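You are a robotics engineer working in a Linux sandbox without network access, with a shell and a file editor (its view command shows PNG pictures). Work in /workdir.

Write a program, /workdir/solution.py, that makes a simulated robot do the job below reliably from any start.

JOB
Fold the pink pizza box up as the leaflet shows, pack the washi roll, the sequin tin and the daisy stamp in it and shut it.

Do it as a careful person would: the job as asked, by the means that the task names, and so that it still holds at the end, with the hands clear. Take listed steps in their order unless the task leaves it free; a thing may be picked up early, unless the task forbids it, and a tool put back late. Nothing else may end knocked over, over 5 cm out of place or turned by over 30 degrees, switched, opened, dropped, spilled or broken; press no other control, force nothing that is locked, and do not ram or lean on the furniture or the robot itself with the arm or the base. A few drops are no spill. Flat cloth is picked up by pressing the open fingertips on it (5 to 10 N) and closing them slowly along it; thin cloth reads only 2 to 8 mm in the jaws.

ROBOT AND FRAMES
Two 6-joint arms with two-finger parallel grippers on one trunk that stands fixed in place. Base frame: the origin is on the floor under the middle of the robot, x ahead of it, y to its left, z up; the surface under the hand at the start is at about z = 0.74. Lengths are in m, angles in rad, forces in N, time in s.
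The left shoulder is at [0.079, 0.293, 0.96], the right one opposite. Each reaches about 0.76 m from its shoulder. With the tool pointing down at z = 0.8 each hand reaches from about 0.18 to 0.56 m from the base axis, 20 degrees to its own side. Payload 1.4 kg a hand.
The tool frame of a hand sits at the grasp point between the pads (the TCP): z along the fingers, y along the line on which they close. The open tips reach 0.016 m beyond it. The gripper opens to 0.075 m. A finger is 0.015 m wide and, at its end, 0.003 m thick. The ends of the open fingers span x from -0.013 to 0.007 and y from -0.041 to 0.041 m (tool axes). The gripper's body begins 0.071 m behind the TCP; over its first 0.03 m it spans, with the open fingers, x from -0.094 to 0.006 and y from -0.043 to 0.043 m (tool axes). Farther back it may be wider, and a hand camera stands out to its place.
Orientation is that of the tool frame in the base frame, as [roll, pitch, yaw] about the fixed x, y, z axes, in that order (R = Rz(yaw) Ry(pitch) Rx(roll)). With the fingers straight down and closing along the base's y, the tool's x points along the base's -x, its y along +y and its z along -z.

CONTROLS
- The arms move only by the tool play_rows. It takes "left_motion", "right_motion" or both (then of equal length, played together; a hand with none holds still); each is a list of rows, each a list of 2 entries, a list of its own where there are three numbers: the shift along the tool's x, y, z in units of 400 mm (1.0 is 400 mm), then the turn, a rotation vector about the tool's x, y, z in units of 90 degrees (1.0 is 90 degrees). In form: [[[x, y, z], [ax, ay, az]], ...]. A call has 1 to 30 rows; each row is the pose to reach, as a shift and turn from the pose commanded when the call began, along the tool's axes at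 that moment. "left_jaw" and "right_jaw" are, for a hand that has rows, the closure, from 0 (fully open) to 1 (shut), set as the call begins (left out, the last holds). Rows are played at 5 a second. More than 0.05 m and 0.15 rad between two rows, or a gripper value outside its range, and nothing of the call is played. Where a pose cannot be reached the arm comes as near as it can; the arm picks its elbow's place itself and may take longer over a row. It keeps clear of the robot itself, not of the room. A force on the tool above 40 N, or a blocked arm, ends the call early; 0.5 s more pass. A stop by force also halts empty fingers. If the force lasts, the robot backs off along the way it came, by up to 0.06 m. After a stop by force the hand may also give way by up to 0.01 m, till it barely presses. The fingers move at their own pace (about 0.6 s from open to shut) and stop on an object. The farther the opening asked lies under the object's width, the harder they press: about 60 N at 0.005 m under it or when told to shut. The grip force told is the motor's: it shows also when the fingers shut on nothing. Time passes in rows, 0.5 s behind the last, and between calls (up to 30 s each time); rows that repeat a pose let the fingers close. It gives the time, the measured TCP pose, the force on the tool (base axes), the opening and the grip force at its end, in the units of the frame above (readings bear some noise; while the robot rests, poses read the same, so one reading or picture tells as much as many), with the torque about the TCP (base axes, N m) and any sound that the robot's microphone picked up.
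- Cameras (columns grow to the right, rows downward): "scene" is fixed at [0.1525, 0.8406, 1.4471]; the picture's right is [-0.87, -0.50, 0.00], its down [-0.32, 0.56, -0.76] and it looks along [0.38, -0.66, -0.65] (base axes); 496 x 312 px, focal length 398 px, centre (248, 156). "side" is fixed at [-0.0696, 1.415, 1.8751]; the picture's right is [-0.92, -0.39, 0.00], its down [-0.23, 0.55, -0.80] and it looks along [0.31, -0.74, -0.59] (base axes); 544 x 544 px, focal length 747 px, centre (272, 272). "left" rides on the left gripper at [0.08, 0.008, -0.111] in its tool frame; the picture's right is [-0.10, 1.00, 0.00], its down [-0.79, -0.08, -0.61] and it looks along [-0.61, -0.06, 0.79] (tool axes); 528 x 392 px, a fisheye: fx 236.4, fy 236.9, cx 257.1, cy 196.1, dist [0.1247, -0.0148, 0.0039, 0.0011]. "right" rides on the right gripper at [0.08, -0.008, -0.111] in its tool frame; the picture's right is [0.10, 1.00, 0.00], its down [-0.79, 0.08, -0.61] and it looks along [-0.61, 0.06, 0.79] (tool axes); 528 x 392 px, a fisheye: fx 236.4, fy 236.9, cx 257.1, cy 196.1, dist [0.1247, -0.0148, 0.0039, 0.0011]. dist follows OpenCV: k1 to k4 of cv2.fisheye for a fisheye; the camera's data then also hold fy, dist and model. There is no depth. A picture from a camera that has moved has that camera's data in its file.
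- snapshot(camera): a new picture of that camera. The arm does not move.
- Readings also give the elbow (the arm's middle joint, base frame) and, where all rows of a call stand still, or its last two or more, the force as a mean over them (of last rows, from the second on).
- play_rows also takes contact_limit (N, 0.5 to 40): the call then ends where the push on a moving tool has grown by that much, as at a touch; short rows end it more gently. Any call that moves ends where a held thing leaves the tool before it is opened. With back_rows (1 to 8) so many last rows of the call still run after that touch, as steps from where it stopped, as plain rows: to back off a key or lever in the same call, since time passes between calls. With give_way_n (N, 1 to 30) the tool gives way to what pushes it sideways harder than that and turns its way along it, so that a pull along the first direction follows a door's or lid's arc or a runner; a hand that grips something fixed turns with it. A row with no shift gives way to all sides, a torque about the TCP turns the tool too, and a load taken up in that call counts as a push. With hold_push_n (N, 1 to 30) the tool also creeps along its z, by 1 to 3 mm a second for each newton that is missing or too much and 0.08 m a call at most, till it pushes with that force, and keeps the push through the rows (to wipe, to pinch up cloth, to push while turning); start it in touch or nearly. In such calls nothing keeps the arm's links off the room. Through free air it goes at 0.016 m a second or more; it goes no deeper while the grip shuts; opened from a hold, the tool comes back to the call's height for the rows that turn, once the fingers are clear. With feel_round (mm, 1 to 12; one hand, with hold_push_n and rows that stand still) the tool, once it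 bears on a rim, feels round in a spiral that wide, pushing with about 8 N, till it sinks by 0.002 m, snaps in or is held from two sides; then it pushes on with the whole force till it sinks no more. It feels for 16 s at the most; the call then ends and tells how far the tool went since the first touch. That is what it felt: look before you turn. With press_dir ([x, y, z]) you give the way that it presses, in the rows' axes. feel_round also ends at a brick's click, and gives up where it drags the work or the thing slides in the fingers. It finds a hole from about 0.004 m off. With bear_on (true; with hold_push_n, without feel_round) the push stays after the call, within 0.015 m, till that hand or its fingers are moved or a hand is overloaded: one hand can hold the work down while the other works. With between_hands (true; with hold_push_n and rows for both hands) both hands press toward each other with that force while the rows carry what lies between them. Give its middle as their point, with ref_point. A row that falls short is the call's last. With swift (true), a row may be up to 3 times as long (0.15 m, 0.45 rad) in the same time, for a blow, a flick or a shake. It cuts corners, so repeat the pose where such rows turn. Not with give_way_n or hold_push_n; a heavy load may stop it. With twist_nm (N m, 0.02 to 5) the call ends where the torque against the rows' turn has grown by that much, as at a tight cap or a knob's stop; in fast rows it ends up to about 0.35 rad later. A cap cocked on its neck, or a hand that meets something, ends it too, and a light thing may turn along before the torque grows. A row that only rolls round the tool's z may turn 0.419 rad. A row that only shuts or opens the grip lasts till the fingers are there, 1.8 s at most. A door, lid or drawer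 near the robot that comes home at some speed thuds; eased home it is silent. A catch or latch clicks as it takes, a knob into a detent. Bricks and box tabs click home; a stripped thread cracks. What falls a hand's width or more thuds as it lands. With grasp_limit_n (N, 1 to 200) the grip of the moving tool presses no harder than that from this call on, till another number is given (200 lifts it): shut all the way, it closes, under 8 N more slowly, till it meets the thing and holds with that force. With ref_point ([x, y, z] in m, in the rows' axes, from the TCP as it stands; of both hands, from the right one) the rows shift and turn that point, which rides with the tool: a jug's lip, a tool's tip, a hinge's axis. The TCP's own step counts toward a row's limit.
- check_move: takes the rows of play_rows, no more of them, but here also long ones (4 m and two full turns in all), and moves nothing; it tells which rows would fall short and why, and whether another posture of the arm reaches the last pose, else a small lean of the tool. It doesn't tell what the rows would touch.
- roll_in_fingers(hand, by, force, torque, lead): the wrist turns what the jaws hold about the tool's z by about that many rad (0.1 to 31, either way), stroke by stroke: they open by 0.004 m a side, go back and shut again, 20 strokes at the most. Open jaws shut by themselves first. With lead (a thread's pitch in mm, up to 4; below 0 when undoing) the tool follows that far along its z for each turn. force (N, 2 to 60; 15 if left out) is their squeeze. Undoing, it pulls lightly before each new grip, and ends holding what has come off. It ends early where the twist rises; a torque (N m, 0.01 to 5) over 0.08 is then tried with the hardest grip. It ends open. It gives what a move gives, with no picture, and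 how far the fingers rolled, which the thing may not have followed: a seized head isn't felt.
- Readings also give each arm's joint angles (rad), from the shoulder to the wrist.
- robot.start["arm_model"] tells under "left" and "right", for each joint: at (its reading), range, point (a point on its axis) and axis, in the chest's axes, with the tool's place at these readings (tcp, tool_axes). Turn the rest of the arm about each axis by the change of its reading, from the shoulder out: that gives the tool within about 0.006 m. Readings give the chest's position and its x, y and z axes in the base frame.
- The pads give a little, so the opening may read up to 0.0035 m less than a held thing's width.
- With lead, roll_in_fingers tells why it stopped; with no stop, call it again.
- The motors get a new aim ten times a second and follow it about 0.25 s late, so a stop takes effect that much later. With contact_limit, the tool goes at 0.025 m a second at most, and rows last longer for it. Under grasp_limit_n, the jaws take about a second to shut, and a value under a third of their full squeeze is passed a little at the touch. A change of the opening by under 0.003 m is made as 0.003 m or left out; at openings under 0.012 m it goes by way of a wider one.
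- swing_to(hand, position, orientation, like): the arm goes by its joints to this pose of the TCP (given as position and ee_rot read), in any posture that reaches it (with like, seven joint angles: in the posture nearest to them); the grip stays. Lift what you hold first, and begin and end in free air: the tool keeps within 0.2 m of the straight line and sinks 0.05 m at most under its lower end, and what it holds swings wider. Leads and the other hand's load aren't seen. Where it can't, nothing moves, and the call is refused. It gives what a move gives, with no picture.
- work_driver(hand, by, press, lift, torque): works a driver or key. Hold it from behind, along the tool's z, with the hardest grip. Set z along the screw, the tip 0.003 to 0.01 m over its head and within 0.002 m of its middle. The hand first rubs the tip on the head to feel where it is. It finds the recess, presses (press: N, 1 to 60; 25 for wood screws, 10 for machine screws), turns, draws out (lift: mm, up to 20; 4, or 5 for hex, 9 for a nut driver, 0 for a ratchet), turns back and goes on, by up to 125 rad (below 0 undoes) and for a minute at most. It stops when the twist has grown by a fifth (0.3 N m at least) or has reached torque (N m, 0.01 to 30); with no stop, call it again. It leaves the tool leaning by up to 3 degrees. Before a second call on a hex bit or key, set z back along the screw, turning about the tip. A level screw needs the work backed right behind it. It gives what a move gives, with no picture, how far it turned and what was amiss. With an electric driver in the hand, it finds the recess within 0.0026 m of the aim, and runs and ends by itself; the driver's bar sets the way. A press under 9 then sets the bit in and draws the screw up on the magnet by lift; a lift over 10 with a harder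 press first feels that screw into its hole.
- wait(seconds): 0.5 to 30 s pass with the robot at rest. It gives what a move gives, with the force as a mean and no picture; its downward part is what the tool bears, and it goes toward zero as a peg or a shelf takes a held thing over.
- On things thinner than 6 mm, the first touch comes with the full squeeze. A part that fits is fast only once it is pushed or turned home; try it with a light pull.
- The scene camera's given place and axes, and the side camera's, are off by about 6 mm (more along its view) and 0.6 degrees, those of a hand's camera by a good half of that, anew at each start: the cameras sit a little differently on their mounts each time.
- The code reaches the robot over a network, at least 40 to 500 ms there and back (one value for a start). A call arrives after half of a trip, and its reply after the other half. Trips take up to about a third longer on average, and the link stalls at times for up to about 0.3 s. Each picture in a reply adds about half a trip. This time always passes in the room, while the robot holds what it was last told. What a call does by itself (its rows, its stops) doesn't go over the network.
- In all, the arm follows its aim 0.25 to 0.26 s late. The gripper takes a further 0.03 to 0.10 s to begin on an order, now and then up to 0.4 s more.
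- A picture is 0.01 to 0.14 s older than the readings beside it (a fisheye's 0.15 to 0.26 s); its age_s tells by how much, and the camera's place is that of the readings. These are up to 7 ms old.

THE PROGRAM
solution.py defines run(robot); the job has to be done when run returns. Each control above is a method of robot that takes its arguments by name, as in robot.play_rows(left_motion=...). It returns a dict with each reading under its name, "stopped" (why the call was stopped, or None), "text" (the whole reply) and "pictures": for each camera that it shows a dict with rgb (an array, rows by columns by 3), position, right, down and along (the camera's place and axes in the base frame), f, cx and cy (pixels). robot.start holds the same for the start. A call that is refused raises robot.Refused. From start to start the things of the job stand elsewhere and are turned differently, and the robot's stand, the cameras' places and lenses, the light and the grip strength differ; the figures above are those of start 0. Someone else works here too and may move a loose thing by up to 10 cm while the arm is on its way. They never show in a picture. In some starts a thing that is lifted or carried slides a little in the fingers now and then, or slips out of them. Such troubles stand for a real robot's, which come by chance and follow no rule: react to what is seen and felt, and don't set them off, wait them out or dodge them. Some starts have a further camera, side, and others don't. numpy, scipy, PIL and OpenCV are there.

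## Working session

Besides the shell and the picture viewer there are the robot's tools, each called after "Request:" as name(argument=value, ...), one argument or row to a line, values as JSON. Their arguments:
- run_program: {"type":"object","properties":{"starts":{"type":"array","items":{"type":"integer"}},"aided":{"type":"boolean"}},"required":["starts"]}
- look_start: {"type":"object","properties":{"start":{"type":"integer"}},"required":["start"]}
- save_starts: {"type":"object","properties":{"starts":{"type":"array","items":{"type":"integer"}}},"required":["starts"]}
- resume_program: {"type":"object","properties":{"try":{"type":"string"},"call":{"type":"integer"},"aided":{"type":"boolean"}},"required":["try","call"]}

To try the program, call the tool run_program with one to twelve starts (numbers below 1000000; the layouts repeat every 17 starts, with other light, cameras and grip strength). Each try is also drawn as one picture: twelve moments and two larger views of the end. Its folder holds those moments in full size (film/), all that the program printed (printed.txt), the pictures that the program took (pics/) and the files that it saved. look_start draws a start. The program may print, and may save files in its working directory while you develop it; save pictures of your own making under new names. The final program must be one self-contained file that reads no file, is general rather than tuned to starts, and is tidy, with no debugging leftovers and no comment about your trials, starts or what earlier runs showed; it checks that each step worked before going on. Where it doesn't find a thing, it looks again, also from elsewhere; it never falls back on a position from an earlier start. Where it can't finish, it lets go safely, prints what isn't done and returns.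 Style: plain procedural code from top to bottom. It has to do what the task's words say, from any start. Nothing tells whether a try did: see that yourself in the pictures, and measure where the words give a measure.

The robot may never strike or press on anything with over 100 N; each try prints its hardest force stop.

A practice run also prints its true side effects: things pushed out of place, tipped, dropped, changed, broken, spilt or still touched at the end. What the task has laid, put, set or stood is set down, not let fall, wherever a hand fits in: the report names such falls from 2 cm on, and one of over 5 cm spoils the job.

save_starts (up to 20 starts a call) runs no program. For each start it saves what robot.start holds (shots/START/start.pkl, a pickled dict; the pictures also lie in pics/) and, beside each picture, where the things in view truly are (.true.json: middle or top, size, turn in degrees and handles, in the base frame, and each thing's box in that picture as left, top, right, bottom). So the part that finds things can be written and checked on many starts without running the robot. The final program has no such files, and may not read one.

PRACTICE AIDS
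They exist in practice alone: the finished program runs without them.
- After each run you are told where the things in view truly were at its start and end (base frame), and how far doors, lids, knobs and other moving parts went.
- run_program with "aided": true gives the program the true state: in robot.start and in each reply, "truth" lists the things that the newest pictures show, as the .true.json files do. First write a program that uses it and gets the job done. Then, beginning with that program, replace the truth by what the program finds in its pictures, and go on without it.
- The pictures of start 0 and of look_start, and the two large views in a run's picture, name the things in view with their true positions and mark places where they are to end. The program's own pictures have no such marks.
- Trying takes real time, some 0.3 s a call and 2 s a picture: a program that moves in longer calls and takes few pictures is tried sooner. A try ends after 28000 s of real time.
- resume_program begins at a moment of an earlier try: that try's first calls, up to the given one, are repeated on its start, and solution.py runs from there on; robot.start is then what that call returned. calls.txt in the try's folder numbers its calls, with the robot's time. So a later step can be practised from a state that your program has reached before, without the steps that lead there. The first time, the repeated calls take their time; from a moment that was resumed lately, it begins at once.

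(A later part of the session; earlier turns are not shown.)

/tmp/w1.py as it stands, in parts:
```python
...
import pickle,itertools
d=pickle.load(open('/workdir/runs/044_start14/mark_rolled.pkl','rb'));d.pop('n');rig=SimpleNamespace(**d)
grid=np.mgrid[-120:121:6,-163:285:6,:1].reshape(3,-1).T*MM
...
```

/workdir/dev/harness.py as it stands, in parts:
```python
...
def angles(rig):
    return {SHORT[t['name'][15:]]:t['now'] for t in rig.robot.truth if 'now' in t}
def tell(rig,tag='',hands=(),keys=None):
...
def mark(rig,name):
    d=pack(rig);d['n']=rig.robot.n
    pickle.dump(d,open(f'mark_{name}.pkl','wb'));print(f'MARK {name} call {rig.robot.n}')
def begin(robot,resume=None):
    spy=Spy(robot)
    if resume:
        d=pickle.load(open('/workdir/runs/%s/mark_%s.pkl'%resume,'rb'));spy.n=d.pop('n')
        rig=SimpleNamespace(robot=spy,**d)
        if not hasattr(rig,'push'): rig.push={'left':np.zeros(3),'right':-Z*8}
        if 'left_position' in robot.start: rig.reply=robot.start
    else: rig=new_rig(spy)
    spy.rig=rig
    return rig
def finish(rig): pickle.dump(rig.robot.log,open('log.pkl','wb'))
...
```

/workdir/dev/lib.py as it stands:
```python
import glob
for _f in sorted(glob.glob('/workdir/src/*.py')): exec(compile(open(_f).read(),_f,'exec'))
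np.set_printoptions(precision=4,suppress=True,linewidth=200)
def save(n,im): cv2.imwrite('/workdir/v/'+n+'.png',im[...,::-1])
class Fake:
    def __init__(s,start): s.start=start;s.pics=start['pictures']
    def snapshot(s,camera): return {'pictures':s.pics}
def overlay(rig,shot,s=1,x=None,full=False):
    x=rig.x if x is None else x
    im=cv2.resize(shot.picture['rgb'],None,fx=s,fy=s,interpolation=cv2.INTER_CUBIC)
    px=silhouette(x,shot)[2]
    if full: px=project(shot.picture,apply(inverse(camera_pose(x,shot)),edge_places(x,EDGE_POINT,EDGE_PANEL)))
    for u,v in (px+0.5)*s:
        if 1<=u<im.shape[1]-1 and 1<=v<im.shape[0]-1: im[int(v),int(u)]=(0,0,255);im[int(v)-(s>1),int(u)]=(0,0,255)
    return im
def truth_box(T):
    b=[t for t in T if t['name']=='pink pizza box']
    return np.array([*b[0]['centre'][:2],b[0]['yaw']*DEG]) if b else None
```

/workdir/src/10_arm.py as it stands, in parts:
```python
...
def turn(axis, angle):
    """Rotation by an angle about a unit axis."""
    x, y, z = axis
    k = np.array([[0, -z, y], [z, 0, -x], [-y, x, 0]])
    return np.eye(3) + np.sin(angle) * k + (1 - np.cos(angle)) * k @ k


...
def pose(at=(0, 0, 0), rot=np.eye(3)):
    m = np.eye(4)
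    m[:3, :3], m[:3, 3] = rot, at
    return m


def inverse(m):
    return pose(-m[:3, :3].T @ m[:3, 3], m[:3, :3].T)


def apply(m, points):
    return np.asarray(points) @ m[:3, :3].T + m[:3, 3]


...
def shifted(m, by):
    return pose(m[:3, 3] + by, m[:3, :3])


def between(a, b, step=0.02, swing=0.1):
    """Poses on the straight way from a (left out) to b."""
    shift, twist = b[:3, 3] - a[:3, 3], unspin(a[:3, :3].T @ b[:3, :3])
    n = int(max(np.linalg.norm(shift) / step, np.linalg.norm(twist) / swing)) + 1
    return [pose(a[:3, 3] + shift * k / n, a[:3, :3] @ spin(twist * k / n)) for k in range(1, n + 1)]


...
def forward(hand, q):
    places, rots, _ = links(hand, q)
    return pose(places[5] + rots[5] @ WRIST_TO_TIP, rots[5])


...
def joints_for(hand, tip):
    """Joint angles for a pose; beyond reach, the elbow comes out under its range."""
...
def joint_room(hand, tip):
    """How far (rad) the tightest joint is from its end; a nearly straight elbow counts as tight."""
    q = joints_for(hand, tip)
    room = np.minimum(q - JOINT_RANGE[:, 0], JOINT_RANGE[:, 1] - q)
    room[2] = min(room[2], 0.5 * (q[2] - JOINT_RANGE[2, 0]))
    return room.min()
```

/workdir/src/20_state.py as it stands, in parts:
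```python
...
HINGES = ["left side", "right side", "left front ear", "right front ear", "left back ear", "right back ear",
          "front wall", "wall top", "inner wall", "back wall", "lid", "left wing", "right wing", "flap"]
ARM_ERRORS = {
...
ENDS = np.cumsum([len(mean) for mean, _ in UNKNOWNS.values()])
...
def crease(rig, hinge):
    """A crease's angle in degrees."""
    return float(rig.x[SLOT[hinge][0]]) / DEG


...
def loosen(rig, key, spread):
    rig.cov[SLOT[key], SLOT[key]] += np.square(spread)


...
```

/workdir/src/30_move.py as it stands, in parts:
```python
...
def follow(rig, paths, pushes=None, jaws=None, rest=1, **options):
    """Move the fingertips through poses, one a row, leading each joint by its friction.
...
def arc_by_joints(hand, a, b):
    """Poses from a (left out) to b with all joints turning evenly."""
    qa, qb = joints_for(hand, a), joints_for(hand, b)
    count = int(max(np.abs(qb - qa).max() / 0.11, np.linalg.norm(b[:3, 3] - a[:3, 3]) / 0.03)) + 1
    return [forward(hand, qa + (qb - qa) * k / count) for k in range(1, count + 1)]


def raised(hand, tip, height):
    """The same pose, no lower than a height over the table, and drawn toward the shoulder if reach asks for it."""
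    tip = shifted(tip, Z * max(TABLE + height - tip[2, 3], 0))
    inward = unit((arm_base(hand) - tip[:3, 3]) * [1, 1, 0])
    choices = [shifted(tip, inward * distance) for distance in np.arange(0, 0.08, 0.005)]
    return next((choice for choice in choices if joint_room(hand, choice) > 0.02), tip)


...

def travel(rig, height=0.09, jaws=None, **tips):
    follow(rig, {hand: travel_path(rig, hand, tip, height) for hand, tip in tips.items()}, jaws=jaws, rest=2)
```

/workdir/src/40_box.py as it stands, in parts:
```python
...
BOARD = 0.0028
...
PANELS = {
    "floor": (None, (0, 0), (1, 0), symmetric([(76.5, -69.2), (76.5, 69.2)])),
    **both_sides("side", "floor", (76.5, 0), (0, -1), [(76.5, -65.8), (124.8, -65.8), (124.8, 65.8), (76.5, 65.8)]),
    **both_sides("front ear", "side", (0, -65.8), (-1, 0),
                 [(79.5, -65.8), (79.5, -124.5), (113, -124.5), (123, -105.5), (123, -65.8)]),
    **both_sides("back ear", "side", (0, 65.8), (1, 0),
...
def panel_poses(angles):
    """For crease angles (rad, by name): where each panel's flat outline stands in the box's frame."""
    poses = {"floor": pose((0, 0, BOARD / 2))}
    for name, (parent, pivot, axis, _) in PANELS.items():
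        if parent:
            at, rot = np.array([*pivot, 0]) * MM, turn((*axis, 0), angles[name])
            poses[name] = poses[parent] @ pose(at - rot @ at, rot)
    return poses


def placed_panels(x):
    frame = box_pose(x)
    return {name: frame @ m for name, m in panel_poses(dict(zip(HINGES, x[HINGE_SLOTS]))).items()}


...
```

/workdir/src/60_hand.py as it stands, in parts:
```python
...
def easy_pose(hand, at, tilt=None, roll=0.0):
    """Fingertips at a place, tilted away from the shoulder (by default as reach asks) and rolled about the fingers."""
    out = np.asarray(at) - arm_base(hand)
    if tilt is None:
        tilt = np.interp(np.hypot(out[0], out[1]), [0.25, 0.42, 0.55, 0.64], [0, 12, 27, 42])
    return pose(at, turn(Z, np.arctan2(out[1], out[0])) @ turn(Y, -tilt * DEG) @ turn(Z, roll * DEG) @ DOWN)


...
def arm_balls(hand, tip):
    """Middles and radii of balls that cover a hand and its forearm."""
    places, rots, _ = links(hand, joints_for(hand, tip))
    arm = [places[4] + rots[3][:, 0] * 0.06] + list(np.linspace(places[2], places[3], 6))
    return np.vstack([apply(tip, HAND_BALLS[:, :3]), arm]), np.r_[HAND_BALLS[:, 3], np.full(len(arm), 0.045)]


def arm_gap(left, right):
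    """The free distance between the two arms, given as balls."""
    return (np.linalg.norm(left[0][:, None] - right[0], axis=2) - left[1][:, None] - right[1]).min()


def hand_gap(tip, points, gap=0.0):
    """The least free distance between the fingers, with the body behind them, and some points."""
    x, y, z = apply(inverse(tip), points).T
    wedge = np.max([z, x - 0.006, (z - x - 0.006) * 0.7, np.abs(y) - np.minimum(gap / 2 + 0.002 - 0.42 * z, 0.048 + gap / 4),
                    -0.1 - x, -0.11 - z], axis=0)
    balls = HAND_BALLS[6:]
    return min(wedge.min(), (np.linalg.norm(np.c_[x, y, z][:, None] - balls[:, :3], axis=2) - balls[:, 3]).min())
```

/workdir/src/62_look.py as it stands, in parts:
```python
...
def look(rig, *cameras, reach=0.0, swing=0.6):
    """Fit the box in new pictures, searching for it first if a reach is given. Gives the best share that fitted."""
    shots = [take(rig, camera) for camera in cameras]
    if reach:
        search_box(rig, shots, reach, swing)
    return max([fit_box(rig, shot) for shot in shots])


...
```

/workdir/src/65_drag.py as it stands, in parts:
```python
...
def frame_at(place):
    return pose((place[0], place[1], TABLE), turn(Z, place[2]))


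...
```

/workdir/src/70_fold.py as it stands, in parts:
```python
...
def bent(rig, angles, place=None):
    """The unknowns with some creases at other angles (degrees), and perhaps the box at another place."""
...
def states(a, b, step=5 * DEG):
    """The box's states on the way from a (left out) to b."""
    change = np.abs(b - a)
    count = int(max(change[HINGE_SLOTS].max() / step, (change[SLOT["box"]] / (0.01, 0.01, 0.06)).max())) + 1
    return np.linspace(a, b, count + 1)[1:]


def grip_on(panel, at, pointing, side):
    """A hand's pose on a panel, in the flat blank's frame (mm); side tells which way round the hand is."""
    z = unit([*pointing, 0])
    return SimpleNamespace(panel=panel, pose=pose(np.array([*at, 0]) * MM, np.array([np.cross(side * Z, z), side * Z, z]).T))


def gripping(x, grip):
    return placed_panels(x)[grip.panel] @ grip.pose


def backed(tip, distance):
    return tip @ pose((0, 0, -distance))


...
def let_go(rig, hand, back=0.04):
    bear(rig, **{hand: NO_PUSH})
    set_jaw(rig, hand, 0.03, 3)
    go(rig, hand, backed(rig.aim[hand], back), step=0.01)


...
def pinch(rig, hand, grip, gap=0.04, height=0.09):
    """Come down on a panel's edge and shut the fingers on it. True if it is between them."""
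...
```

Request:
resume_program(
  try="044_start14",
  call=279,
  aided=true,
)

```text
start 14: the program ran to its end; ended at 744 s after 18 calls; force stops 0; side effects: swap box front is still touched; swap box inner is still touched; picture: runs/048_start14/film.png
truly, at the start (base frame, m): pink pizza box middle [0.46, 0.279, 0.741], turned -160.0 degrees; washi roll middle [0.593, -0.082, 0.752], turned 99.0 degrees; pink pizza box inside top [0.461, 0.277, 0.743], turned -160.0 degrees; sequin tin middle [0.518, -0.07, 0.752], turned 111.0 degrees; daisy stamp middle [0.45, -0.101, 0.753], turned 91.0 degrees; pink pizza box right back ear middle [0.398, 0.157, 0.741], turned to 0.0 degrees (shut 90.0, open 0.0); pink pizza box right side middle [0.366, 0.244, 0.741], turned to -0.0 degrees (shut 90.0, open 0.0); goods tray middle [0.52, -0.082, 0.746], turned 99.0 degrees; pink pizza box right lid wing middle [0.439, 0.075, 0.741], turned to 0.0 degrees (shut 90.0, open 0.0); pink pizza box right front ear middle [0.333, 0.333, 0.741], turned to -0.0 degrees (shut 90.0, open 0.0); pink pizza box back wall middle [0.492, 0.191, 0.741], turned to -0.0 degrees (shut 90.0, open 0.0); pink pizza box lid flap middle [0.551, 0.03, 0.741], turned to 0.0 degrees (shut 90.0, open 0.0); pink pizza box lid middle [0.522, 0.108, 0.741], turned to 0.0 degrees (shut 90.0, open 0.0); pink pizza box front wall middle [0.428, 0.366, 0.741], turned to -0.0 degrees (shut 90.0, open 0.0); pink pizza box wall top middle [0.419, 0.392, 0.741], turned to -0.0 degrees (shut 90.0, open 0.0); pink pizza box inner wall middle [0.41, 0.417, 0.741], turned to 0.0 degrees (shut 90.0, open 0.0)
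truly, at the end (base frame, m): pink pizza box middle [0.463, 0.171, 0.742], turned 31.0 degrees; washi roll middle [0.593, -0.082, 0.752], turned 99.0 degrees; pink pizza box inside top [0.462, 0.173, 0.743], turned 31.0 degrees; sequin tin middle [0.518, -0.07, 0.752], turned 111.0 degrees; daisy stamp middle [0.45, -0.101, 0.753], turned 91.0 degrees; pink pizza box wall top middle [0.497, 0.115, 0.79], turned to 80.7 degrees (shut 90.0, open 0.0); pink pizza box inner wall middle [0.496, 0.118, 0.767], turned to 99.7 degrees (shut 90.0, open 0.0); pink pizza box front wall middle [0.499, 0.112, 0.766], turned to 90.0 degrees (shut 90.0, open 0.0); pink pizza box left front ear middle [0.457, 0.09, 0.766], turned to 89.6 degrees (shut 90.0, open 0.0); pink pizza box left side middle [0.398, 0.131, 0.766], turned to 88.9 degrees (shut 90.0, open 0.0); pink pizza box right side middle [0.529, 0.211, 0.766], turned to 88.9 degrees (shut 90.0, open 0.0); pink pizza box lid flap middle [0.353, 0.353, 0.875], turned to 1.5 degrees (shut 90.0, open 0.0); pink pizza box left back ear middle [0.386, 0.202, 0.766], turned to 87.8 degrees (shut 90.0, open 0.0); pink pizza box right back ear middle [0.471, 0.255, 0.766], turned to 86.1 degrees (shut 90.0, open 0.0); pink pizza box back wall middle [0.418, 0.246, 0.758], turned to 42.5 degrees (shut 90.0, open 0.0); pink pizza box left lid wing middle [0.307, 0.256, 0.82], turned to 0.8 degrees (shut 90.0, open 0.0)
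truly, parts that move: pink pizza box right back ear turns from 90 (shut) to 0 (open) degrees: 0 at the start, 0 to 86.1 on the way, 86.1 at the end; pink pizza box right side turns from 90 (shut) to 0 (open) degrees: -0 at the start, -0 to 88.9 on the way, 88.9 at the end; pink pizza box right lid wing turns from 90 (shut) to 0 (open) degrees: 0 at the start, 0 to 0.8 on the way, 0.7 at the end; pink pizza box right front ear turns from 90 (shut) to 0 (open) degrees: -0 at the start, -0 to -0 on the way, -0 at the end; pink pizza box back wall turns from 90 (shut) to 0 (open) degrees: -0 at the start, -0.7 to 88 on the way, 42.5 at the end; pink pizza box lid flap turns from 90 (shut) to 0 (open) degrees: 0 at the start, 0 to 2.4 on the way, 1.5 at the end; pink pizza box lid turns from 90 (shut) to 0 (open) degrees: 0 at the start, 0 to 13 on the way, 0.5 at the end; pink pizza box front wall turns from 90 (shut) to 0 (open) degrees: -0 at the start, -0 to 90.5 on the way, 90 at the end
gap 0.0086 58.6
[282 706s] pinched Ls=89 Rs=89 Lbe=87 Rbe=85 fw=90 top=81 in=100 bw=-0 lid=0 Rw=1 box 339,197,3 est+1-1-0 |r at 0,-66,27.2 err 0.5,-0.1,-2.0 F [-4 -6  0]
[283 710s] moved Ls=89 Rs=89 Lbe=87 Rbe=85 fw=90 top=81 in=100 bw=-0 lid=0 Lw=1 box 464,173,31 est+1-1+0 |r at -0,-67,27.4 err -0.1,-1.2,-1.8 F [-9 -2 -1]
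0.617363344051447
[285 712s] looked Ls=89 Rs=89 Lbe=87 Rbe=85 fw=90 top=81 in=100 bw=-0 lid=0 flap=0 box 464,172,31 est+2+1-0
[286 715s] pitched Ls=89 Rs=89 Lbe=87 Rbe=85 fw=90 top=81 in=100 bw=-1 lid=0 flap=0 box 465,171,31 tilt 6 est+1+2-0 |r at -1,-72,28.0 err -0.5,-1.9,-1.3 F [9 2 0]
31
[288 721s] under Ls=89 Rs=89 Lbe=87 fw=90 top=81 in=100 lid=-0 Lw=1 Rw=1 flap=0 box 465,171,31 tilt 6 est+1+2-0 |l at -2,251,27.0 err -2.4,-1.0,-1.1 F [ 2  3 -3] |r at -1,-72,27.9 err -0.5,-1.8,-1.4 F [10  2  0]
33
[289 723s] level Ls=89 Rs=89 Lbe=87 fw=90 top=81 in=100 lid=3 Lw=1 Rw=1 flap=0 box 465,172,31 est+1+1-0 |l at -2,251,26.9 err -2.0,-1.1,-1.3 F [ 3  3 -3] |r at -1,-69,28.1 err -0.0,-1.7,-1.1 F [-8 -3  0]
19
[290 726s] 45 Ls=89 Rs=89 Lbe=87 fw=90 top=81 in=100 lid=13 Lw=1 Rw=1 flap=2 box 464,172,31 tilt 1 est+2+1-0 |l at -1,192,161.4 err -1.2,-2.7,1.3 F [-1  1 -3] |r at -1,-69,28.0 err -0.2,-1.8,-1.2 F [-8 -3  0]
[291 729s] 91 Ls=89 Rs=89 fw=90 top=81 in=100 bw=86 lid=11 Lw=1 Rw=1 flap=2 box 464,171,31 est+2+2-0 |l at -3,43,207.8 err -3.4,-1.0,-2.6 F [-4  3 -1] |r at -2,-69,27.6 err -0.9,-2.5,-1.6 F [-7 -2  1]
[292 736s] waited Ls=89 Rs=89 fw=90 top=81 in=100 bw=88 lid=10 Lw=1 Rw=1 flap=2 box 464,171,31 est+2+2-0 |l at -3,43,207.8 err -3.4,-1.0,-2.6 F [-4  3 -1] |r at -2,-69,27.6 err -0.9,-2.5,-1.6 F [-7 -2  1]
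[293 739s] back Ls=89 Rs=89 Lbe=88 fw=90 top=81 in=100 lid=1 Lw=1 Rw=1 flap=2 box 464,171,31 est+2+2-0 |l at -1,202,147.2 err -1.4,-0.3,-2.5 F [ 0 -1  2] |r at -2,-69,27.6 err -1.0,-2.3,-1.6 F [-8 -3  2]
[294 741s] off Ls=89 Rs=89 Lbe=88 Rbe=86 fw=90 top=81 in=100 bw=42 lid=0 flap=2 box 464,171,31 est+2+2-0 |l at -2,218,173.5 err -1.9,-0.8,-0.7 F [ 0 -1 -2] |r at -2,-69,27.6 err -0.9,-2.2,-1.6 F [-9 -2  0]
0.521613832853026 43.38410966530742
[297 744s] looked Ls=89 Rs=89 Lbe=88 Rbe=86 fw=90 top=81 in=100 bw=42 lid=0 Lw=1 flap=2 box 463,171,31 est+0+3-0
MARK back call 297
```

```bash
cd /workdir; cat > /tmp/m.py <<'E'
exec(open('/tmp/w1.py').read().split("if __name__")[0])
PTS={n:np.array(list(o)+list(EDGE_POINT[EDGE_PANEL==i][::2])) for i,(n,o) in enumerate(OUTLINES.items())}
R=pose((0,-.097,.0033),np.array([np.cross(Z,Y),Z,Y]).T@turn(Y,-28*DEG))
def mp(hinge,g,place,base,bws,A):
    print(hinge,place,'   ',' '.join('%4d'%a for a in A))
    for bw in bws:
        line=''
        for a in A:
            x=bent(rig,{**base,'back wall':bw,hinge:a},(place[0],place[1],place[2]*DEG));PP=placed_panels(x);m=PP[hinge]@g.pose;r=PP['front wall']@R
            P=np.vstack([apply(PP[n],PTS[n]) for n in PP if n!=hinge]);lb,rb=arm_balls('left',m),arm_balls('right',r)
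            ms=[min(joint_room('left',m),joint_room('left',backed(m,.04)) if a==0 else 9)/.15,(hand_gap(m,P)+.002)/.004,arm_gap(lb,rb)/.04,((lb[0][:11,0]-lb[1][:11]).min()-.15)/.03,((lb[0][:11,2]-lb[1][:11]).min()-TABLE)/.01]
            k=int(np.argmin(ms));line+='    .' if ms[k]>=1 else ' %s%3d'%('jcabt'[k],max(ms[k]*10,-99))
        print('   bw %2d'%bw,' '*18,line)
def wg(sx,t,s,r=102,y=212): return grip_on(('left' if sx<0 else 'right')+' wing',(sx*r,y),(-sx*np.sin(t*DEG),-np.cos(t*DEG)),s)
if __name__=='__main__':
    A=range(0,161,20)
    mp('left wing',wg(-1,25,1),(.465,.172,31),{},(85,70,55,42,30),A)
    mp('right wing',wg(1,29,-1),(.405,.178,58),{'left wing':88},(85,70,55,42,30),A)
    mp('flap',grip_on('flap',(0,270),(np.sin(39*DEG),-np.cos(39*DEG)),-1),(.449,.193,10),{'left wing':88,'right wing':88},(55,42,30,20,10,3),A)
E
python3 /tmp/m.py
```

```text
left wing (0.465, 0.172, 31)        0   20   40   60   80  100  120  140  160
   bw 85                        . a -1 a-11 a-20 a-14 a-10 a -9 j -7 c-20
   bw 70                     b  1    . a  7 a  0 a -4 a  0 a  0 a  3 c-20
   bw 55                     b-10 b  0    .    .    .    .    .    . c-20
   bw 42                     j-32 b-10 b  1    .    .    .    .    . c-20
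   bw 30                     j-99 b-18 b -7 b  7    .    .    .    . c-20
right wing (0.405, 0.178, 58)        0   20   40   60   80  100  120  140  160
   bw 85                     j -2 j -2 j-10 j-13 j-10 a -5 a-11 a-13 c-19
   bw 70                        .    .    .    . a  6 a  2 a  0 a -1 c-19
   bw 55                        .    .    .    .    .    .    .    . c-19
   bw 42                        .    .    .    .    .    . b  8 b  4 c-19
   bw 30                     b  0 b  0 b  1 b  0 b  0 b -1 b -3 b-10 b-21
flap (0.449, 0.193, 10)        0   20   40   60   80  100  120  140  160
   bw 55                        .    .    .    . a  1 a-13 a-14 j-83 j-89
   bw 42                        .    .    .    .    . a -3 a-11 j-29 j-82
   bw 30                        .    .    .    .    . a  9 a -3 a  0 c-63
   bw 20                        .    .    .    .    .    . a  4 a  2 c-51
   bw 10                     t -8    .    .    .    .    .    . a  6 c-41
   bw  3                     t-43 t -6    .    .    .    .    .    . c-37
```

```bash
cd /workdir; cat > /tmp/b.py <<'E'
exec(open('/tmp/m.py').read().split("if __name__=='__main__':\n    A")[0])
A=range(0,161,20)
for pl in [(.47,.16,0),(.47,.16,-15),(.46,.17,-30),(.47,.16,15)]:
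    mp('left wing',wg(-1,25,1),pl,{},(70,55,42),A)
E
python3 /tmp/b.py
```

```text
left wing (0.47, 0.16, 0)        0   20   40   60   80  100  120  140  160
   bw 70                     j-71 j-36 j -5 a  8 a -1 a -8 a -8 j -5 c-20
   bw 55                     j-56 j-52 j-20 j  5 a  8 a  4 a  5 j -4 j-21
   bw 42                     j-39 j-68 j-36 j -9    .    . j  9 j -9 j-38
left wing (0.47, 0.16, -15)        0   20   40   60   80  100  120  140  160
   bw 70                     j-43 j-67 j-34 j -4 a -6 a-12 a-12 j-15 j-38
   bw 55                     j-28 j-64 j-48 j-19 a  4 a  1 j  0 j-33 j-47
   bw 42                     j-15 j-51 j-61 j-33 j -8    . j-10 j-42 j-58
left wing (0.46, 0.17, -30)        0   20   40   60   80  100  120  140  160
   bw 70                     j-16 j-49 j-62 j-31 a -9 a-11 a-11 j-19 j-42
   bw 55                     j -6 j-38 j-71 j-44 j-16 a  2 j -9 j-41 j-57
   bw 42                     j -6 j-29 j-61 j-54 j-28 j -4 j-37 j-56 j-73
left wing (0.47, 0.16, 15)        0   20   40   60   80  100  120  140  160
   bw 70                     j-35 j -1    . a  3 a  0 a -4 a -4 a  0 c-20
   bw 55                     j-61 j-15    .    .    . a  8 a  9    . c-20
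   bw 42                     j-68 j-31 j -1    .    .    .    .    . c-20
```

```bash
cd /workdir; cat > /tmp/w5.py <<'E'
exec(open('/tmp/w1.py').read().split("if __name__")[0])
PTS={n:np.array(list(o)+list(EDGE_POINT[EDGE_PANEL==i][::3])) for i,(n,o) in enumerate(OUTLINES.items())}
what=sys.argv[1];rng=np.random.default_rng(int(sys.argv[2]));END=float(sys.argv[3])
sx={'left':-1,'right':1,'flap':0}[what];hinge=what+' wing' if sx else 'flap'
R=pose((0,-.097,.0033),np.array([np.cross(Z,Y),Z,Y]).T@turn(Y,-28*DEG))
E0=pose((0,-.0706,0))
def score(p,s,show=False):
    a,b=np.r_[p[:4],43],p[4:9];t=p[9]
    g=grip_on(hinge,(sx*102,212),(-sx*np.sin(t*DEG),-np.cos(t*DEG)),s) if sx else grip_on('flap',(0,270),(np.sin(t*DEG),-np.cos(t*DEG)),s)
    ms=[]
    for u in np.linspace(0,1,5):
        q=a+(b-a)*u;base={'back wall':q[4],hinge:u*END}
        if not sx: base.update({'left wing':88,'right wing':88})
        if sx>0: base['left wing']=88
        x=bent(rig,base);F=frame_at((q[0]*MM,q[1]*MM,q[2]*DEG))@E0@pose(rot=turn(X,q[3]*DEG))@inverse(E0)
        PP={n:F@m for n,m in panel_poses(dict(zip(HINGES,x[HINGE_SLOTS]))).items()};m=PP[hinge]@g.pose;r=PP['front wall']@R
        P=np.vstack([apply(PP[n],PTS[n]) for n in PP if n!=hinge])
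        lb,rb=arm_balls('left',m),arm_balls('right',r)
        low=P[P[:,2]<TABLE+.035]
        ms.append([min(joint_room('left',m),joint_room('left',backed(m,.04)) if u==0 else 9)/.15,joint_room('right',r)/.15,(hand_gap(m,P)+.002)/.004,arm_gap(lb,rb)/.04,((lb[0][:11,0]-lb[1][:11]).min()-.15)/.03,((rb[0][:11,0]-rb[1][:11]).min()-.13)/.03,(low[:,1].min()-.055)/.015,(.66-P[:,0].max())/.02,(q[0]-315)/15,((lb[0][:11,2]-lb[1][:11]).min()-TABLE)/.01,((rb[0][2:11,2]-rb[1][2:11]).min()-TABLE-.025)/.01])
    ms=np.array(ms)
    if show: print(np.round(ms.min(0),1),flush=True)
    return min(ms.min(),1.5)-.002*np.abs(a-b).sum()-.003*(a[3]+b[3])
lo=np.array([320,130,-60,0,320,130,-60,0,3 if not sx else 25,10 if sx else -40]);hi=np.array([500,280,90,35,500,280,90,35,85,60 if sx else 40])
for s in eval(sys.argv[4]):
    pop=rng.uniform(lo,hi,(200,10));pop[:,4:8]=pop[:,:4];sc=np.array([score(p,s) for p in pop]);k=np.argsort(-sc)[:30];pop,sc=pop[k],sc[k]
    for it in range(70):
        for i in range(len(pop)):
            a,b=pop[rng.choice(len(pop),2,replace=False)];best=pop[np.argsort(-sc)[rng.integers(5)]]
            c=np.where(rng.random(10)<.85,pop[i]+.6*(best-pop[i])+.6*(a-b),pop[i]).clip(lo,hi);v=score(c,s)
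            if v>sc[i]: pop[i],sc[i]=c,v
    p=pop[sc.argmax()];print(what,s,round(sc.max(),2),np.round(p).astype(int),end=' ');score(p,s,True)
E
export OMP_NUM_THREADS=1 OPENBLAS_NUM_THREADS=1
time ( (timeout 280 python3 -u /tmp/w5.py left 0 152 1,; timeout 280 python3 -u /tmp/w5.py flap 0 148 1,-1) > /tmp/o1 & (timeout 280 python3 -u /tmp/w5.py left 0 152 -1,;timeout 280 python3 -u /tmp/w5.py right 1 152 -1,) > /tmp/o2; wait ); cat /tmp/o1 /tmp/o2
```

```text
left 1 0.94 [479 190  32  35 459 190  32   9  34  33] [ 1.2  1.2  1.2  2.3  1.2  7.7  1.2  3.2  9.6 12.4  2.1]
flap 1 -0.38 [377 166  58  28 376 146  82   4   3  -2] [ 0.7  0.1 -0.1 -0.1  0.   8.4 -0.1  8.1  4.1  2.1  3. ]
flap -1 1.21 [457 230  10  11 457 230  10  23   3  37] [1.7 1.4 1.4 1.4 3.2 6.1 5.3 5.5 9.5 8.3 3.6]
left -1 0.72 [372 180 -37   0 371 180  29   0  25  60] [0.9 1.4 0.9 1.6 0.9 2.2 1.5 4.5 3.8 6.7 5.1]
right -1 1.31 [402 178  61   3 402 178  61   2  54  35] [1.3 1.3 1.4 1.5 1.4 8.  1.4 7.9 5.8 8.  5. ]
real	1m37.241s
user	2m55.181s
sys	0m0.329s
```

```bash
cd /workdir; python3 - <<'E'
import re
def sub(f,a,b):
    s=open(f).read();assert a in s,(f,a);open(f,'w').write(s.replace(a,b))
sub('src/20_state.py','"right wing", "flap"]','"right wing", "flap", "floor"]')
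sub('src/40_box.py','"floor": (None, (0, 0), (1, 0),','"floor": ("table", (0, -70.6), (1, 0),')
sub('src/40_box.py','''    poses = {"floor": pose((0, 0, BOARD / 2))}
    for name, (parent, pivot, axis, _) in PANELS.items():
        if parent:
            at, rot = np.array([*pivot, 0]) * MM, turn((*axis, 0), angles[name])
            poses[name] = poses[parent] @ pose(at - rot @ at, rot)
''','''    poses = {}
    for name, (parent, pivot, axis, _) in PANELS.items():
        at, rot = np.array([*pivot, 0]) * MM, turn((*axis, 0), angles[name])
        poses[name] = poses.get(parent, pose((0, 0, BOARD / 2))) @ pose(at - rot @ at, rot)
''')
sub('dev/harness.py',"        if 'left_position' in robot.start","        k=ENDS[-1]-len(rig.x);rig.x=np.pad(rig.x,(0,k));rig.cov=np.pad(rig.cov,(0,k))\n        if 'left_position' in robot.start")
sub('/tmp/w1.py',"rig=SimpleNamespace(**d)","rig=SimpleNamespace(**d);rig.x=np.pad(rig.x,(0,ENDS[-1]-len(rig.x)))")
E
cat > solution.py <<'E'
import sys; sys.path.insert(0,'/workdir/dev')
from harness import *
def run(robot):
    rig=begin(robot,('048_start14','back'))
    try: work(rig)
    finally: finish(rig)
K=['Ls','Rs','fw','top','bw','lid','Lw','Rw','flap']
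FRONT=SimpleNamespace(panel='front wall',pose=pose((0,-.097,.0033),np.array([np.cross(Z,Y),Z,Y]).T@turn(Y,-28*DEG)))
def both(rig,grips,angles,place=None):
    goal=bent(rig,angles,None if place is None else (place[0],place[1],place[2]*DEG));xs=states(rig.x,goal,4*DEG)
    follow(rig,{h:[gripping(x,g) for x in xs] for h,g in grips.items()},rest=2);rig.x=goal
def wg(sx,t,s,r=102,y=212): return grip_on(('left' if sx<0 else 'right')+' wing',(sx*r,y),(-sx*np.sin(t*DEG),-np.cos(t*DEG)),s)
def work(rig):
    T=lambda t,h=('left','right'):tell(rig,t,h,K);robot=rig.robot
    jobs=[(wg(-1,33,1),(.479,.19,32),35,(.459,.19,32),9,34,152),
          (wg(1,35,-1),(.402,.178,61),0,(.402,.178,61),0,54,152),
          (grip_on('flap',(0,270),(np.sin(37*DEG),-np.cos(37*DEG)),-1),(.457,.23,10),11,(.457,.23,10),23,3,148)]
    for g,a,pa,b,pb,bw,end in jobs:
        G={'left':g,'right':FRONT}
        travel(rig,.27,jaws={'left':0},left=easy_pose('left',(.36,.38,1.02)))
        both(rig,{'right':FRONT},{'floor':pa},a);T('moved',['right'])
        loosen(rig,'box',[.003,.003,.02]);loosen(rig,'back wall',.06);loosen(rig,'floor',.01);print(look(rig,'left','right'),crease(rig,'back wall'),crease(rig,'floor'));T('looked',[])
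        rest=crease(rig,'back wall')
        pinch(rig,'left',g,.04,.27);T('pinched')
        both(rig,G,{'floor':pb,'back wall':bw,g.panel:end},b);T('bent');robot.snapshot(camera='scene')
        robot.wait(seconds=7);T('waited')
        both(rig,G,{'back wall':43,'floor':pb if g.panel!='flap' else 0,g.panel:end*.59});T('back')
        let_go(rig,'left');T('free')
        mark(rig,g.panel.split()[0])
E
```

```text
(no output)
```

Request:
resume_program(
  try="048_start14",
  call=297,
  aided=true,
)

```text
start 14: the program crashed; ended at 802 s after 20 calls; force stops 0; side effects: swap box front is still touched; swap box inner is still touched; picture: runs/049_start14/film.png
truly, at the start (base frame, m): pink pizza box middle [0.46, 0.279, 0.741], turned -160.0 degrees; washi roll middle [0.593, -0.082, 0.752], turned 99.0 degrees; pink pizza box inside top [0.461, 0.277, 0.743], turned -160.0 degrees; sequin tin middle [0.518, -0.07, 0.752], turned 111.0 degrees; daisy stamp middle [0.45, -0.101, 0.753], turned 91.0 degrees; pink pizza box right back ear middle [0.398, 0.157, 0.741], turned to 0.0 degrees (shut 90.0, open 0.0); pink pizza box right side middle [0.366, 0.244, 0.741], turned to -0.0 degrees (shut 90.0, open 0.0); goods tray middle [0.52, -0.082, 0.746], turned 99.0 degrees; pink pizza box right lid wing middle [0.439, 0.075, 0.741], turned to 0.0 degrees (shut 90.0, open 0.0); pink pizza box right front ear middle [0.333, 0.333, 0.741], turned to -0.0 degrees (shut 90.0, open 0.0); pink pizza box back wall middle [0.492, 0.191, 0.741], turned to -0.0 degrees (shut 90.0, open 0.0); pink pizza box lid flap middle [0.551, 0.03, 0.741], turned to 0.0 degrees (shut 90.0, open 0.0); pink pizza box lid middle [0.522, 0.108, 0.741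], turned to 0.0 degrees (shut 90.0, open 0.0); pink pizza box front wall middle [0.428, 0.366, 0.741], turned to -0.0 degrees (shut 90.0, open 0.0); pink pizza box wall top middle [0.419, 0.392, 0.741], turned to -0.0 degrees (shut 90.0, open 0.0); pink pizza box inner wall middle [0.41, 0.417, 0.741], turned to 0.0 degrees (shut 90.0, open 0.0)
truly, at the end (base frame, m): pink pizza box middle [0.4, 0.182, 0.742], turned 61.0 degrees; washi roll middle [0.593, -0.082, 0.752], turned 99.0 degrees; pink pizza box inside top [0.398, 0.183, 0.743], turned 61.0 degrees; sequin tin middle [0.518, -0.07, 0.752], turned 111.0 degrees; daisy stamp middle [0.45, -0.101, 0.753], turned 91.0 degrees; pink pizza box wall top middle [0.457, 0.149, 0.79], turned to 80.3 degrees (shut 90.0, open 0.0); pink pizza box inner wall middle [0.454, 0.151, 0.767], turned to 100.1 degrees (shut 90.0, open 0.0); pink pizza box front wall middle [0.46, 0.148, 0.766], turned to 89.6 degrees (shut 90.0, open 0.0); pink pizza box left front ear middle [0.434, 0.108, 0.766], turned to 89.6 degrees (shut 90.0, open 0.0); pink pizza box left side middle [0.362, 0.115, 0.766], turned to 88.8 degrees (shut 90.0, open 0.0); pink pizza box right side middle [0.437, 0.249, 0.766], turned to 88.8 degrees (shut 90.0, open 0.0); pink pizza box left back ear middle [0.317, 0.171, 0.766], turned to 87.8 degrees (shut 90.0, open 0.0); pink pizza box right back ear middle [0.365, 0.259, 0.766], turned to 86.1 degrees (shut 90.0, open 0.0); pink pizza box back wall middle [0.324, 0.224, 0.758], turned to 41.9 degrees (shut 90.0, open 0.0); pink pizza box lid middle [0.266, 0.257, 0.816], turned to -1.2 degrees (shut 90.0, open 0.0); pink pizza box right lid wing middle [0.308, 0.336, 0.818], turned to 0.7 degrees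 (shut 90.0, open 0.0)
truly, parts that move: pink pizza box right back ear turns from 90 (shut) to 0 (open) degrees: 0 at the start, 0 to 86.1 on the way, 86.1 at the end; pink pizza box right side turns from 90 (shut) to 0 (open) degrees: -0 at the start, -0 to 88.9 on the way, 88.8 at the end; pink pizza box right lid wing turns from 90 (shut) to 0 (open) degrees: 0 at the start, 0 to 0.8 on the way, 0.7 at the end; pink pizza box right front ear turns from 90 (shut) to 0 (open) degrees: -0 at the start, -0 to -0 on the way, -0 at the end; pink pizza box back wall turns from 90 (shut) to 0 (open) degrees: -0 at the start, -0.7 to 88 on the way, 41.9 at the end; pink pizza box lid flap turns from 90 (shut) to 0 (open) degrees: 0 at the start, -4.7 to 2.4 on the way, -1.3 at the end; pink pizza box lid turns from 90 (shut) to 0 (open) degrees: 0 at the start, -1.2 to 13 on the way, -1.2 at the end; pink pizza box front wall turns from 90 (shut) to 0 (open) degrees: -0 at the start, -0 to 90.5 on the way, 89.6 at the end
s=89 Rs=89 fw=90 top=81 bw=42 lid=0 flap=1 box 489,178,31 tilt 34 est-4+13-1
gap 0.002 59.4
[305 766s] pinched Ls=89 Rs=89 fw=90 top=80 lid=1 Lw=-1 flap=1 box 489,178,31 tilt 34 est-4+13-1 |l at -101,76,216.3 err 0.5,-1.7,-2.8 F [ 0 -1  3] |r at -4,-84,28.0 err -0.3,-3.6,1.1 F [-4  0  2]
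[307 776s] bent Ls=89 Rs=89 fw=90 top=80 bw=35 lid=0 Lw=151 Rw=1 flap=-4 box 459,188,32 tilt 8 est+0+2+0 |l at -43,161,128.9 err 1.7,-1.4,-2.3 F [-5  1  0] |r at -2,-72,30.4 err -1.7,-2.0,0.8 F [-9 -3  2]
[309 784s] waited Ls=89 Rs=89 fw=90 top=80 bw=35 lid=0 Lw=151 Rw=1 flap=-5 box 459,189,32 tilt 8 est+0+1+0 |l at -43,161,128.9 err 1.7,-1.4,-2.3 F [-5  1  0] |r at -2,-72,30.4 err -1.7,-2.0,0.8 F [-9 -3  2]
[310 788s] back Ls=89 Rs=89 fw=90 top=80 lid=-1 Lw=89 flap=-1 box 457,190,32 tilt 9 est+2+0+0 |l at -71,130,154.1 err 0.7,-1.5,-0.4 F [ 4 -2  0] |r at -2,-70,30.5 err -1.9,-0.2,0.9 F [-7 -1  2]
[313 793s] free Ls=89 Rs=89 fw=90 top=80 lid=-1 Lw=89 flap=-1 box 457,190,32 tilt 8 est+2+0+0 |l at -73,136,193.9 err -0.7,0.8,-0.5 F [-1  0 -2] |r at -2,-71,30.4 err -1.6,-0.3,0.8 F [-7 -3  2]
MARK left call 313
[315 801s] moved Ls=89 Rs=89 fw=90 top=80 bw=42 lid=-1 Rw=1 box 400,182,61 est+2-4+0 |r at 0,-64,29.8 err 0.0,1.7,0.7 F [10 -3 -1]
0.7300884955752213 40.893483499664875 -0.20795047876895545
[317 801s] looked Ls=89 Rs=89 fw=90 top=80 bw=42 lid=-1 Rw=1 box 400,182,61 est+2+0-0
Traceback (most recent call last):
  File "solution.py", line 5, in run
    try: work(rig)
         ~~~~^^^^^
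  File "solution.py", line 24, in work
    pinch(rig,'left',g,.04,.27);T('pinched')
    ~~~~~^^^^^^^^^^^^^^^^^^^^^^
  File "/workdir/src/70_fold.py", line 168, in pinch
    travel(rig, height, jaws={hand: jaw_for(gap)}, **{hand: backed(tip, 0.04)})
    ~~~~~~^^^^^^^^^^^^^^^^^^^^^^^^^^^^^^^^^^^^^^^^^^^^^^^^^^^^^^^^^^^^^^^^^^^^^
  File "/workdir/src/30_move.py", line 107, in travel
    follow(rig, {hand: travel_path(rig, hand, tip, height) for hand, tip in tips.items()}, jaws=jaws, rest=2)
    ~~~~~~^^^^^^^^^^^^^^^^^^^^^^^^^^^^^^^^^^^^^^^^^^^^^^^^^^^^^^^^^^^^^^^^^^^^^^^^^^^^^^^^^^^^^^^^^^^^^^^^^^^
  File "/workdir/src/30_move.py", line 60, in follow
    raise Trouble(f"the {hand} arm can't reach {np.round(tip[:3, 3], 3)}")
lib.Trouble: the left arm can't reach [0.339 0.381 1.01 ]
```

```bash
cd /workdir; python3 - <<'E'
s=open('src/30_move.py').read()
a=s.index('def raised(');b=s.index('def travel(')
s=s[:a]+'''def reachable(hand, tip):
    """The pose itself, or one near it where a joint would run out."""
    margin = np.array([0.02, 0.02, 0.04, 0.02, 0.02, 0.02])
    return forward(hand, np.clip(joints_for(hand, tip), JOINT_RANGE[:, 0] + margin, JOINT_RANGE[:, 1] - margin))


def raised(hand, tip, height):
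    """The same pose, no lower than a height over the table."""
    return reachable(hand, shifted(tip, Z * max(TABLE + height - tip[2, 3], 0)))


def travel_path(rig, hand, tip, height):
    """Up to a height over the table, across and down to a pose."""
    a, b = raised(hand, rig.aim[hand], height), raised(hand, tip, height)
    across = [raised(hand, m, height) for m in arc_by_joints(hand, a, b)]
    return [reachable(hand, m) for m in between(rig.aim[hand], a, 0.02) + across + between(b, tip, 0.02)]


'''+s[b:]
open('src/30_move.py','w').write(s)
s=open('solution.py').read()
s=s.replace("('048_start14','back')","('049_start14','left')").replace("in jobs:","in jobs[1:]:").replace(".04,.27)",".04,.2)")
open('solution.py','w').write(s)
E
```

```text
(no output)
```

Request:
resume_program(
  try="049_start14",
  call=313,
  aided=true,
)

```text
start 14: the program crashed; ended at 876 s after 26 calls; force stops 0; side effects: swap box front is still touched; swap box inner is still touched; swap box flap is still touched; picture: runs/050_start14/film.png
truly, at the start (base frame, m): pink pizza box middle [0.46, 0.279, 0.741], turned -160.0 degrees; washi roll middle [0.593, -0.082, 0.752], turned 99.0 degrees; pink pizza box inside top [0.461, 0.277, 0.743], turned -160.0 degrees; sequin tin middle [0.518, -0.07, 0.752], turned 111.0 degrees; daisy stamp middle [0.45, -0.101, 0.753], turned 91.0 degrees; pink pizza box right back ear middle [0.398, 0.157, 0.741], turned to 0.0 degrees (shut 90.0, open 0.0); pink pizza box right side middle [0.366, 0.244, 0.741], turned to -0.0 degrees (shut 90.0, open 0.0); goods tray middle [0.52, -0.082, 0.746], turned 99.0 degrees; pink pizza box right lid wing middle [0.439, 0.075, 0.741], turned to 0.0 degrees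 (shut 90.0, open 0.0); pink pizza box right front ear middle [0.333, 0.333, 0.741], turned to -0.0 degrees (shut 90.0, open 0.0); pink pizza box back wall middle [0.492, 0.191, 0.741], turned to -0.0 degrees (shut 90.0, open 0.0); pink pizza box lid flap middle [0.551, 0.03, 0.741], turned to 0.0 degrees (shut 90.0, open 0.0); pink pizza box lid middle [0.522, 0.108, 0.741], turned to 0.0 degrees (shut 90.0, open 0.0); pink pizza box front wall middle [0.428, 0.366, 0.741], turned to -0.0 degrees (shut 90.0, open 0.0); pink pizza box wall top middle [0.419, 0.392, 0.741], turned to -0.0 degrees (shut 90.0, open 0.0); pink pizza box inner wall middle [0.41, 0.417, 0.741], turned to 0.0 degrees (shut 90.0, open 0.0)
truly, at the end (base frame, m): pink pizza box middle [0.454, 0.223, 0.766], turned 11.0 degrees; washi roll middle [0.593, -0.082, 0.752], turned 99.0 degrees; pink pizza box inside top [0.454, 0.224, 0.768], turned 11.0 degrees; sequin tin middle [0.518, -0.07, 0.752], turned 111.0 degrees; daisy stamp middle [0.45, -0.101, 0.753], turned 91.0 degrees; pink pizza box wall top middle [0.469, 0.145, 0.788], turned to 79.7 degrees (shut 90.0, open 0.0); pink pizza box lid flap middle [0.416, 0.419, 0.876], turned to 146.2 degrees (shut 90.0, open 0.0); pink pizza box inner wall middle [0.467, 0.156, 0.767], turned to 100.7 degrees (shut 90.0, open 0.0); pink pizza box front wall middle [0.468, 0.151, 0.764], turned to 89.6 degrees (shut 90.0, open 0.0); pink pizza box lid middle [0.423, 0.383, 0.844], turned to -0.2 degrees (shut 90.0, open 0.0); pink pizza box left front ear middle [0.421, 0.145, 0.765], turned to 89.6 degrees (shut 90.0, open 0.0); pink pizza box left lid wing middle [0.353, 0.363, 0.861], turned to 89.0 degrees (shut 90.0, open 0.0); pink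 pizza box right lid wing middle [0.495, 0.391, 0.861], turned to 89.8 degrees (shut 90.0, open 0.0); pink pizza box left side middle [0.38, 0.199, 0.789], turned to 88.8 degrees (shut 90.0, open 0.0); pink pizza box right side middle [0.531, 0.229, 0.789], turned to 88.8 degrees (shut 90.0, open 0.0); pink pizza box back wall middle [0.438, 0.307, 0.802], turned to 7.7 degrees (shut 90.0, open 0.0)
truly, parts that move: pink pizza box right back ear turns from 90 (shut) to 0 (open) degrees: 0 at the start, 0 to 86.3 on the way, 86.1 at the end; pink pizza box right side turns from 90 (shut) to 0 (open) degrees: -0 at the start, -0 to 88.9 on the way, 88.8 at the end; pink pizza box right lid wing turns from 90 (shut) to 0 (open) degrees: 0 at the start, -0.2 to 152.1 on the way, 89.8 at the end; pink pizza box right front ear turns from 90 (shut) to 0 (open) degrees: -0 at the start, -0 to -0 on the way, -0 at the end; pink pizza box back wall turns from 90 (shut) to 0 (open) degrees: -0 at the start, -0 to 43.1 on the way, 7.7 at the end; pink pizza box lid flap turns from 90 (shut) to 0 (open) degrees: 0 at the start, -4.7 to 146.2 on the way, 146.2 at the end; pink pizza box lid turns from 90 (shut) to 0 (open) degrees: 0 at the start, -1.3 to 1.3 on the way, -0.2 at the end; pink pizza box front wall turns from 90 (shut) to 0 (open) degrees: -0 at the start, -0 to 90.5 on the way, 89.6 at the end
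1] |r at 0,-64,29.5 err 0.2,2.0,0.3 F [ 6 -1 -1]
[324 830s] waited Ls=89 Rs=89 fw=90 top=80 lid=-0 Lw=89 Rw=152 flap=-1 box 398,180,62 tilt 2 est+4-2-1 |l at 48,144,127.1 err 2.6,2.5,1.7 F [ 0 -2 -1] |r at 0,-64,29.5 err 0.2,2.0,0.3 F [ 6 -1 -1]
[325 835s] back Ls=89 Rs=89 fw=90 top=80 lid=-0 Rw=90 flap=-1 box 400,179,62 est+2-1-1 |l at 73,153,119.7 err 1.3,0.1,-1.3 F [-2  2 -1] |r at -1,-66,29.2 err -1.1,0.2,0.0 F [ 8 -2  0]
[328 840s] free Ls=89 Rs=89 fw=90 top=80 lid=-0 Rw=90 flap=-1 box 400,179,62 est+2-1-1 |l at 71,161,160.2 err -1.4,-0.4,0.0 F [-1 -1 -2] |r at -1,-66,29.4 err -0.8,-0.1,0.2 F [ 7 -1 -1]
MARK right call 328
[330 848s] moved Ls=89 Rs=89 fw=90 top=80 bw=43 Lw=89 flap=-1 box 453,231,10 tilt 10 est+4-1+0 |r at -3,-71,29.2 err -2.5,0.6,-0.4 F [-7 -6  1]
0.4931129476584022 40.873242644242815 10.533925264520443
[332 848s] looked Ls=89 Rs=89 fw=90 top=80 bw=43 Lw=89 flap=-1 box 453,231,10 tilt 10 est+5+0+0
gap 0.002 59.0
[335 858s] pinched Ls=89 Rs=89 fw=90 top=80 lid=-0 Lw=89 Rw=90 flap=-1 box 454,231,10 tilt 10 est+4+0+0 |l at 0,190,181.5 err 0.3,-2.0,-2.5 F [-1  2  2] |r at -2,-72,30.6 err -0.6,0.4,1.1 F [-6 -6  2]
[337 868s] bent Ls=89 Rs=89 fw=90 top=80 bw=8 lid=-0 Lw=89 Rw=90 flap=146 box 454,223,11 tilt 21 est+3+7-1 |l at -3,195,137.2 err -3.1,2.4,1.1 F [ 3 -1  3] |r at -2,-79,30.0 err -1.6,-2.2,1.2 F [4 3 0]
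[339 876s] waited Ls=89 Rs=89 fw=90 top=80 bw=8 lid=-0 Lw=89 Rw=90 flap=146 box 454,223,11 tilt 21 est+3+7-1 |l at -3,195,137.2 err -3.1,2.4,1.1 F [ 3 -1  3] |r at -2,-79,30.0 err -1.6,-2.2,1.2 F [4 3 0]
Traceback (most recent call last):
  File "solution.py", line 5, in run
    try: work(rig)
         ~~~~^^^^^
  File "solution.py", line 27, in work
    both(rig,G,{'back wall':43,'floor':pb if g.panel!='flap' else 0,g.panel:end*.59});T('back')
    ~~~~^^^^^^^^^^^^^^^^^^^^^^^^^^^^^^^^^^^^^^^^^^^^^^^^^^^^^^^^^^^^^^^^^^^^^^^^^^^^^
  File "solution.py", line 11, in both
    follow(rig,{h:[gripping(x,g) for x in xs] for h,g in grips.items()},rest=2);rig.x=goal
    ~~~~~~^^^^^^^^^^^^^^^^^^^^^^^^^^^^^^^^^^^^^^^^^^^^^^^^^^^^^^^^^^^^^^^^^^^^^
  File "/workdir/src/30_move.py", line 60, in follow
    raise Trouble(f"the {hand} arm can't reach {np.round(tip[:3, 3], 3)}")
lib.Trouble: the right arm can't reach [0.469 0.162 0.77 ]
```

```bash
cd /workdir; python3 - <<'E'
s=open('solution.py').read()
s=s.replace("('049_start14','left')","('050_start14','right')").replace("in jobs[1:]:","in jobs[2:]:")
s=s.replace("{'back wall':43,'floor':pb if g.panel!='flap' else 0,g.panel:end*.59})","{'back wall':25,'floor':0,g.panel:end*.59},(.44,.18,15))")
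s=s.replace("        mark(rig,g.panel.split()[0])\n","""    rig.x=bent(rig,{'back wall':42})
    travel(rig,.27,jaws={'left':0},left=easy_pose('left',(.36,.38,1.02)))
    both(rig,{'right':FRONT},{},(.42,.17,20));let_go(rig,'right')
    travel(rig,.14,jaws={'right':0},right=easy_pose('right',(.36,.0,.90)))
    loosen(rig,'box',[.003,.003,.02]);loosen(rig,'back wall',.06);print(look(rig,'left','right'),crease(rig,'back wall'));T('looked',[])
    robot.snapshot(camera='scene')
    mark(rig,'flap')
""")
open('solution.py','w').write(s)
E
```

```text
(no output)
```

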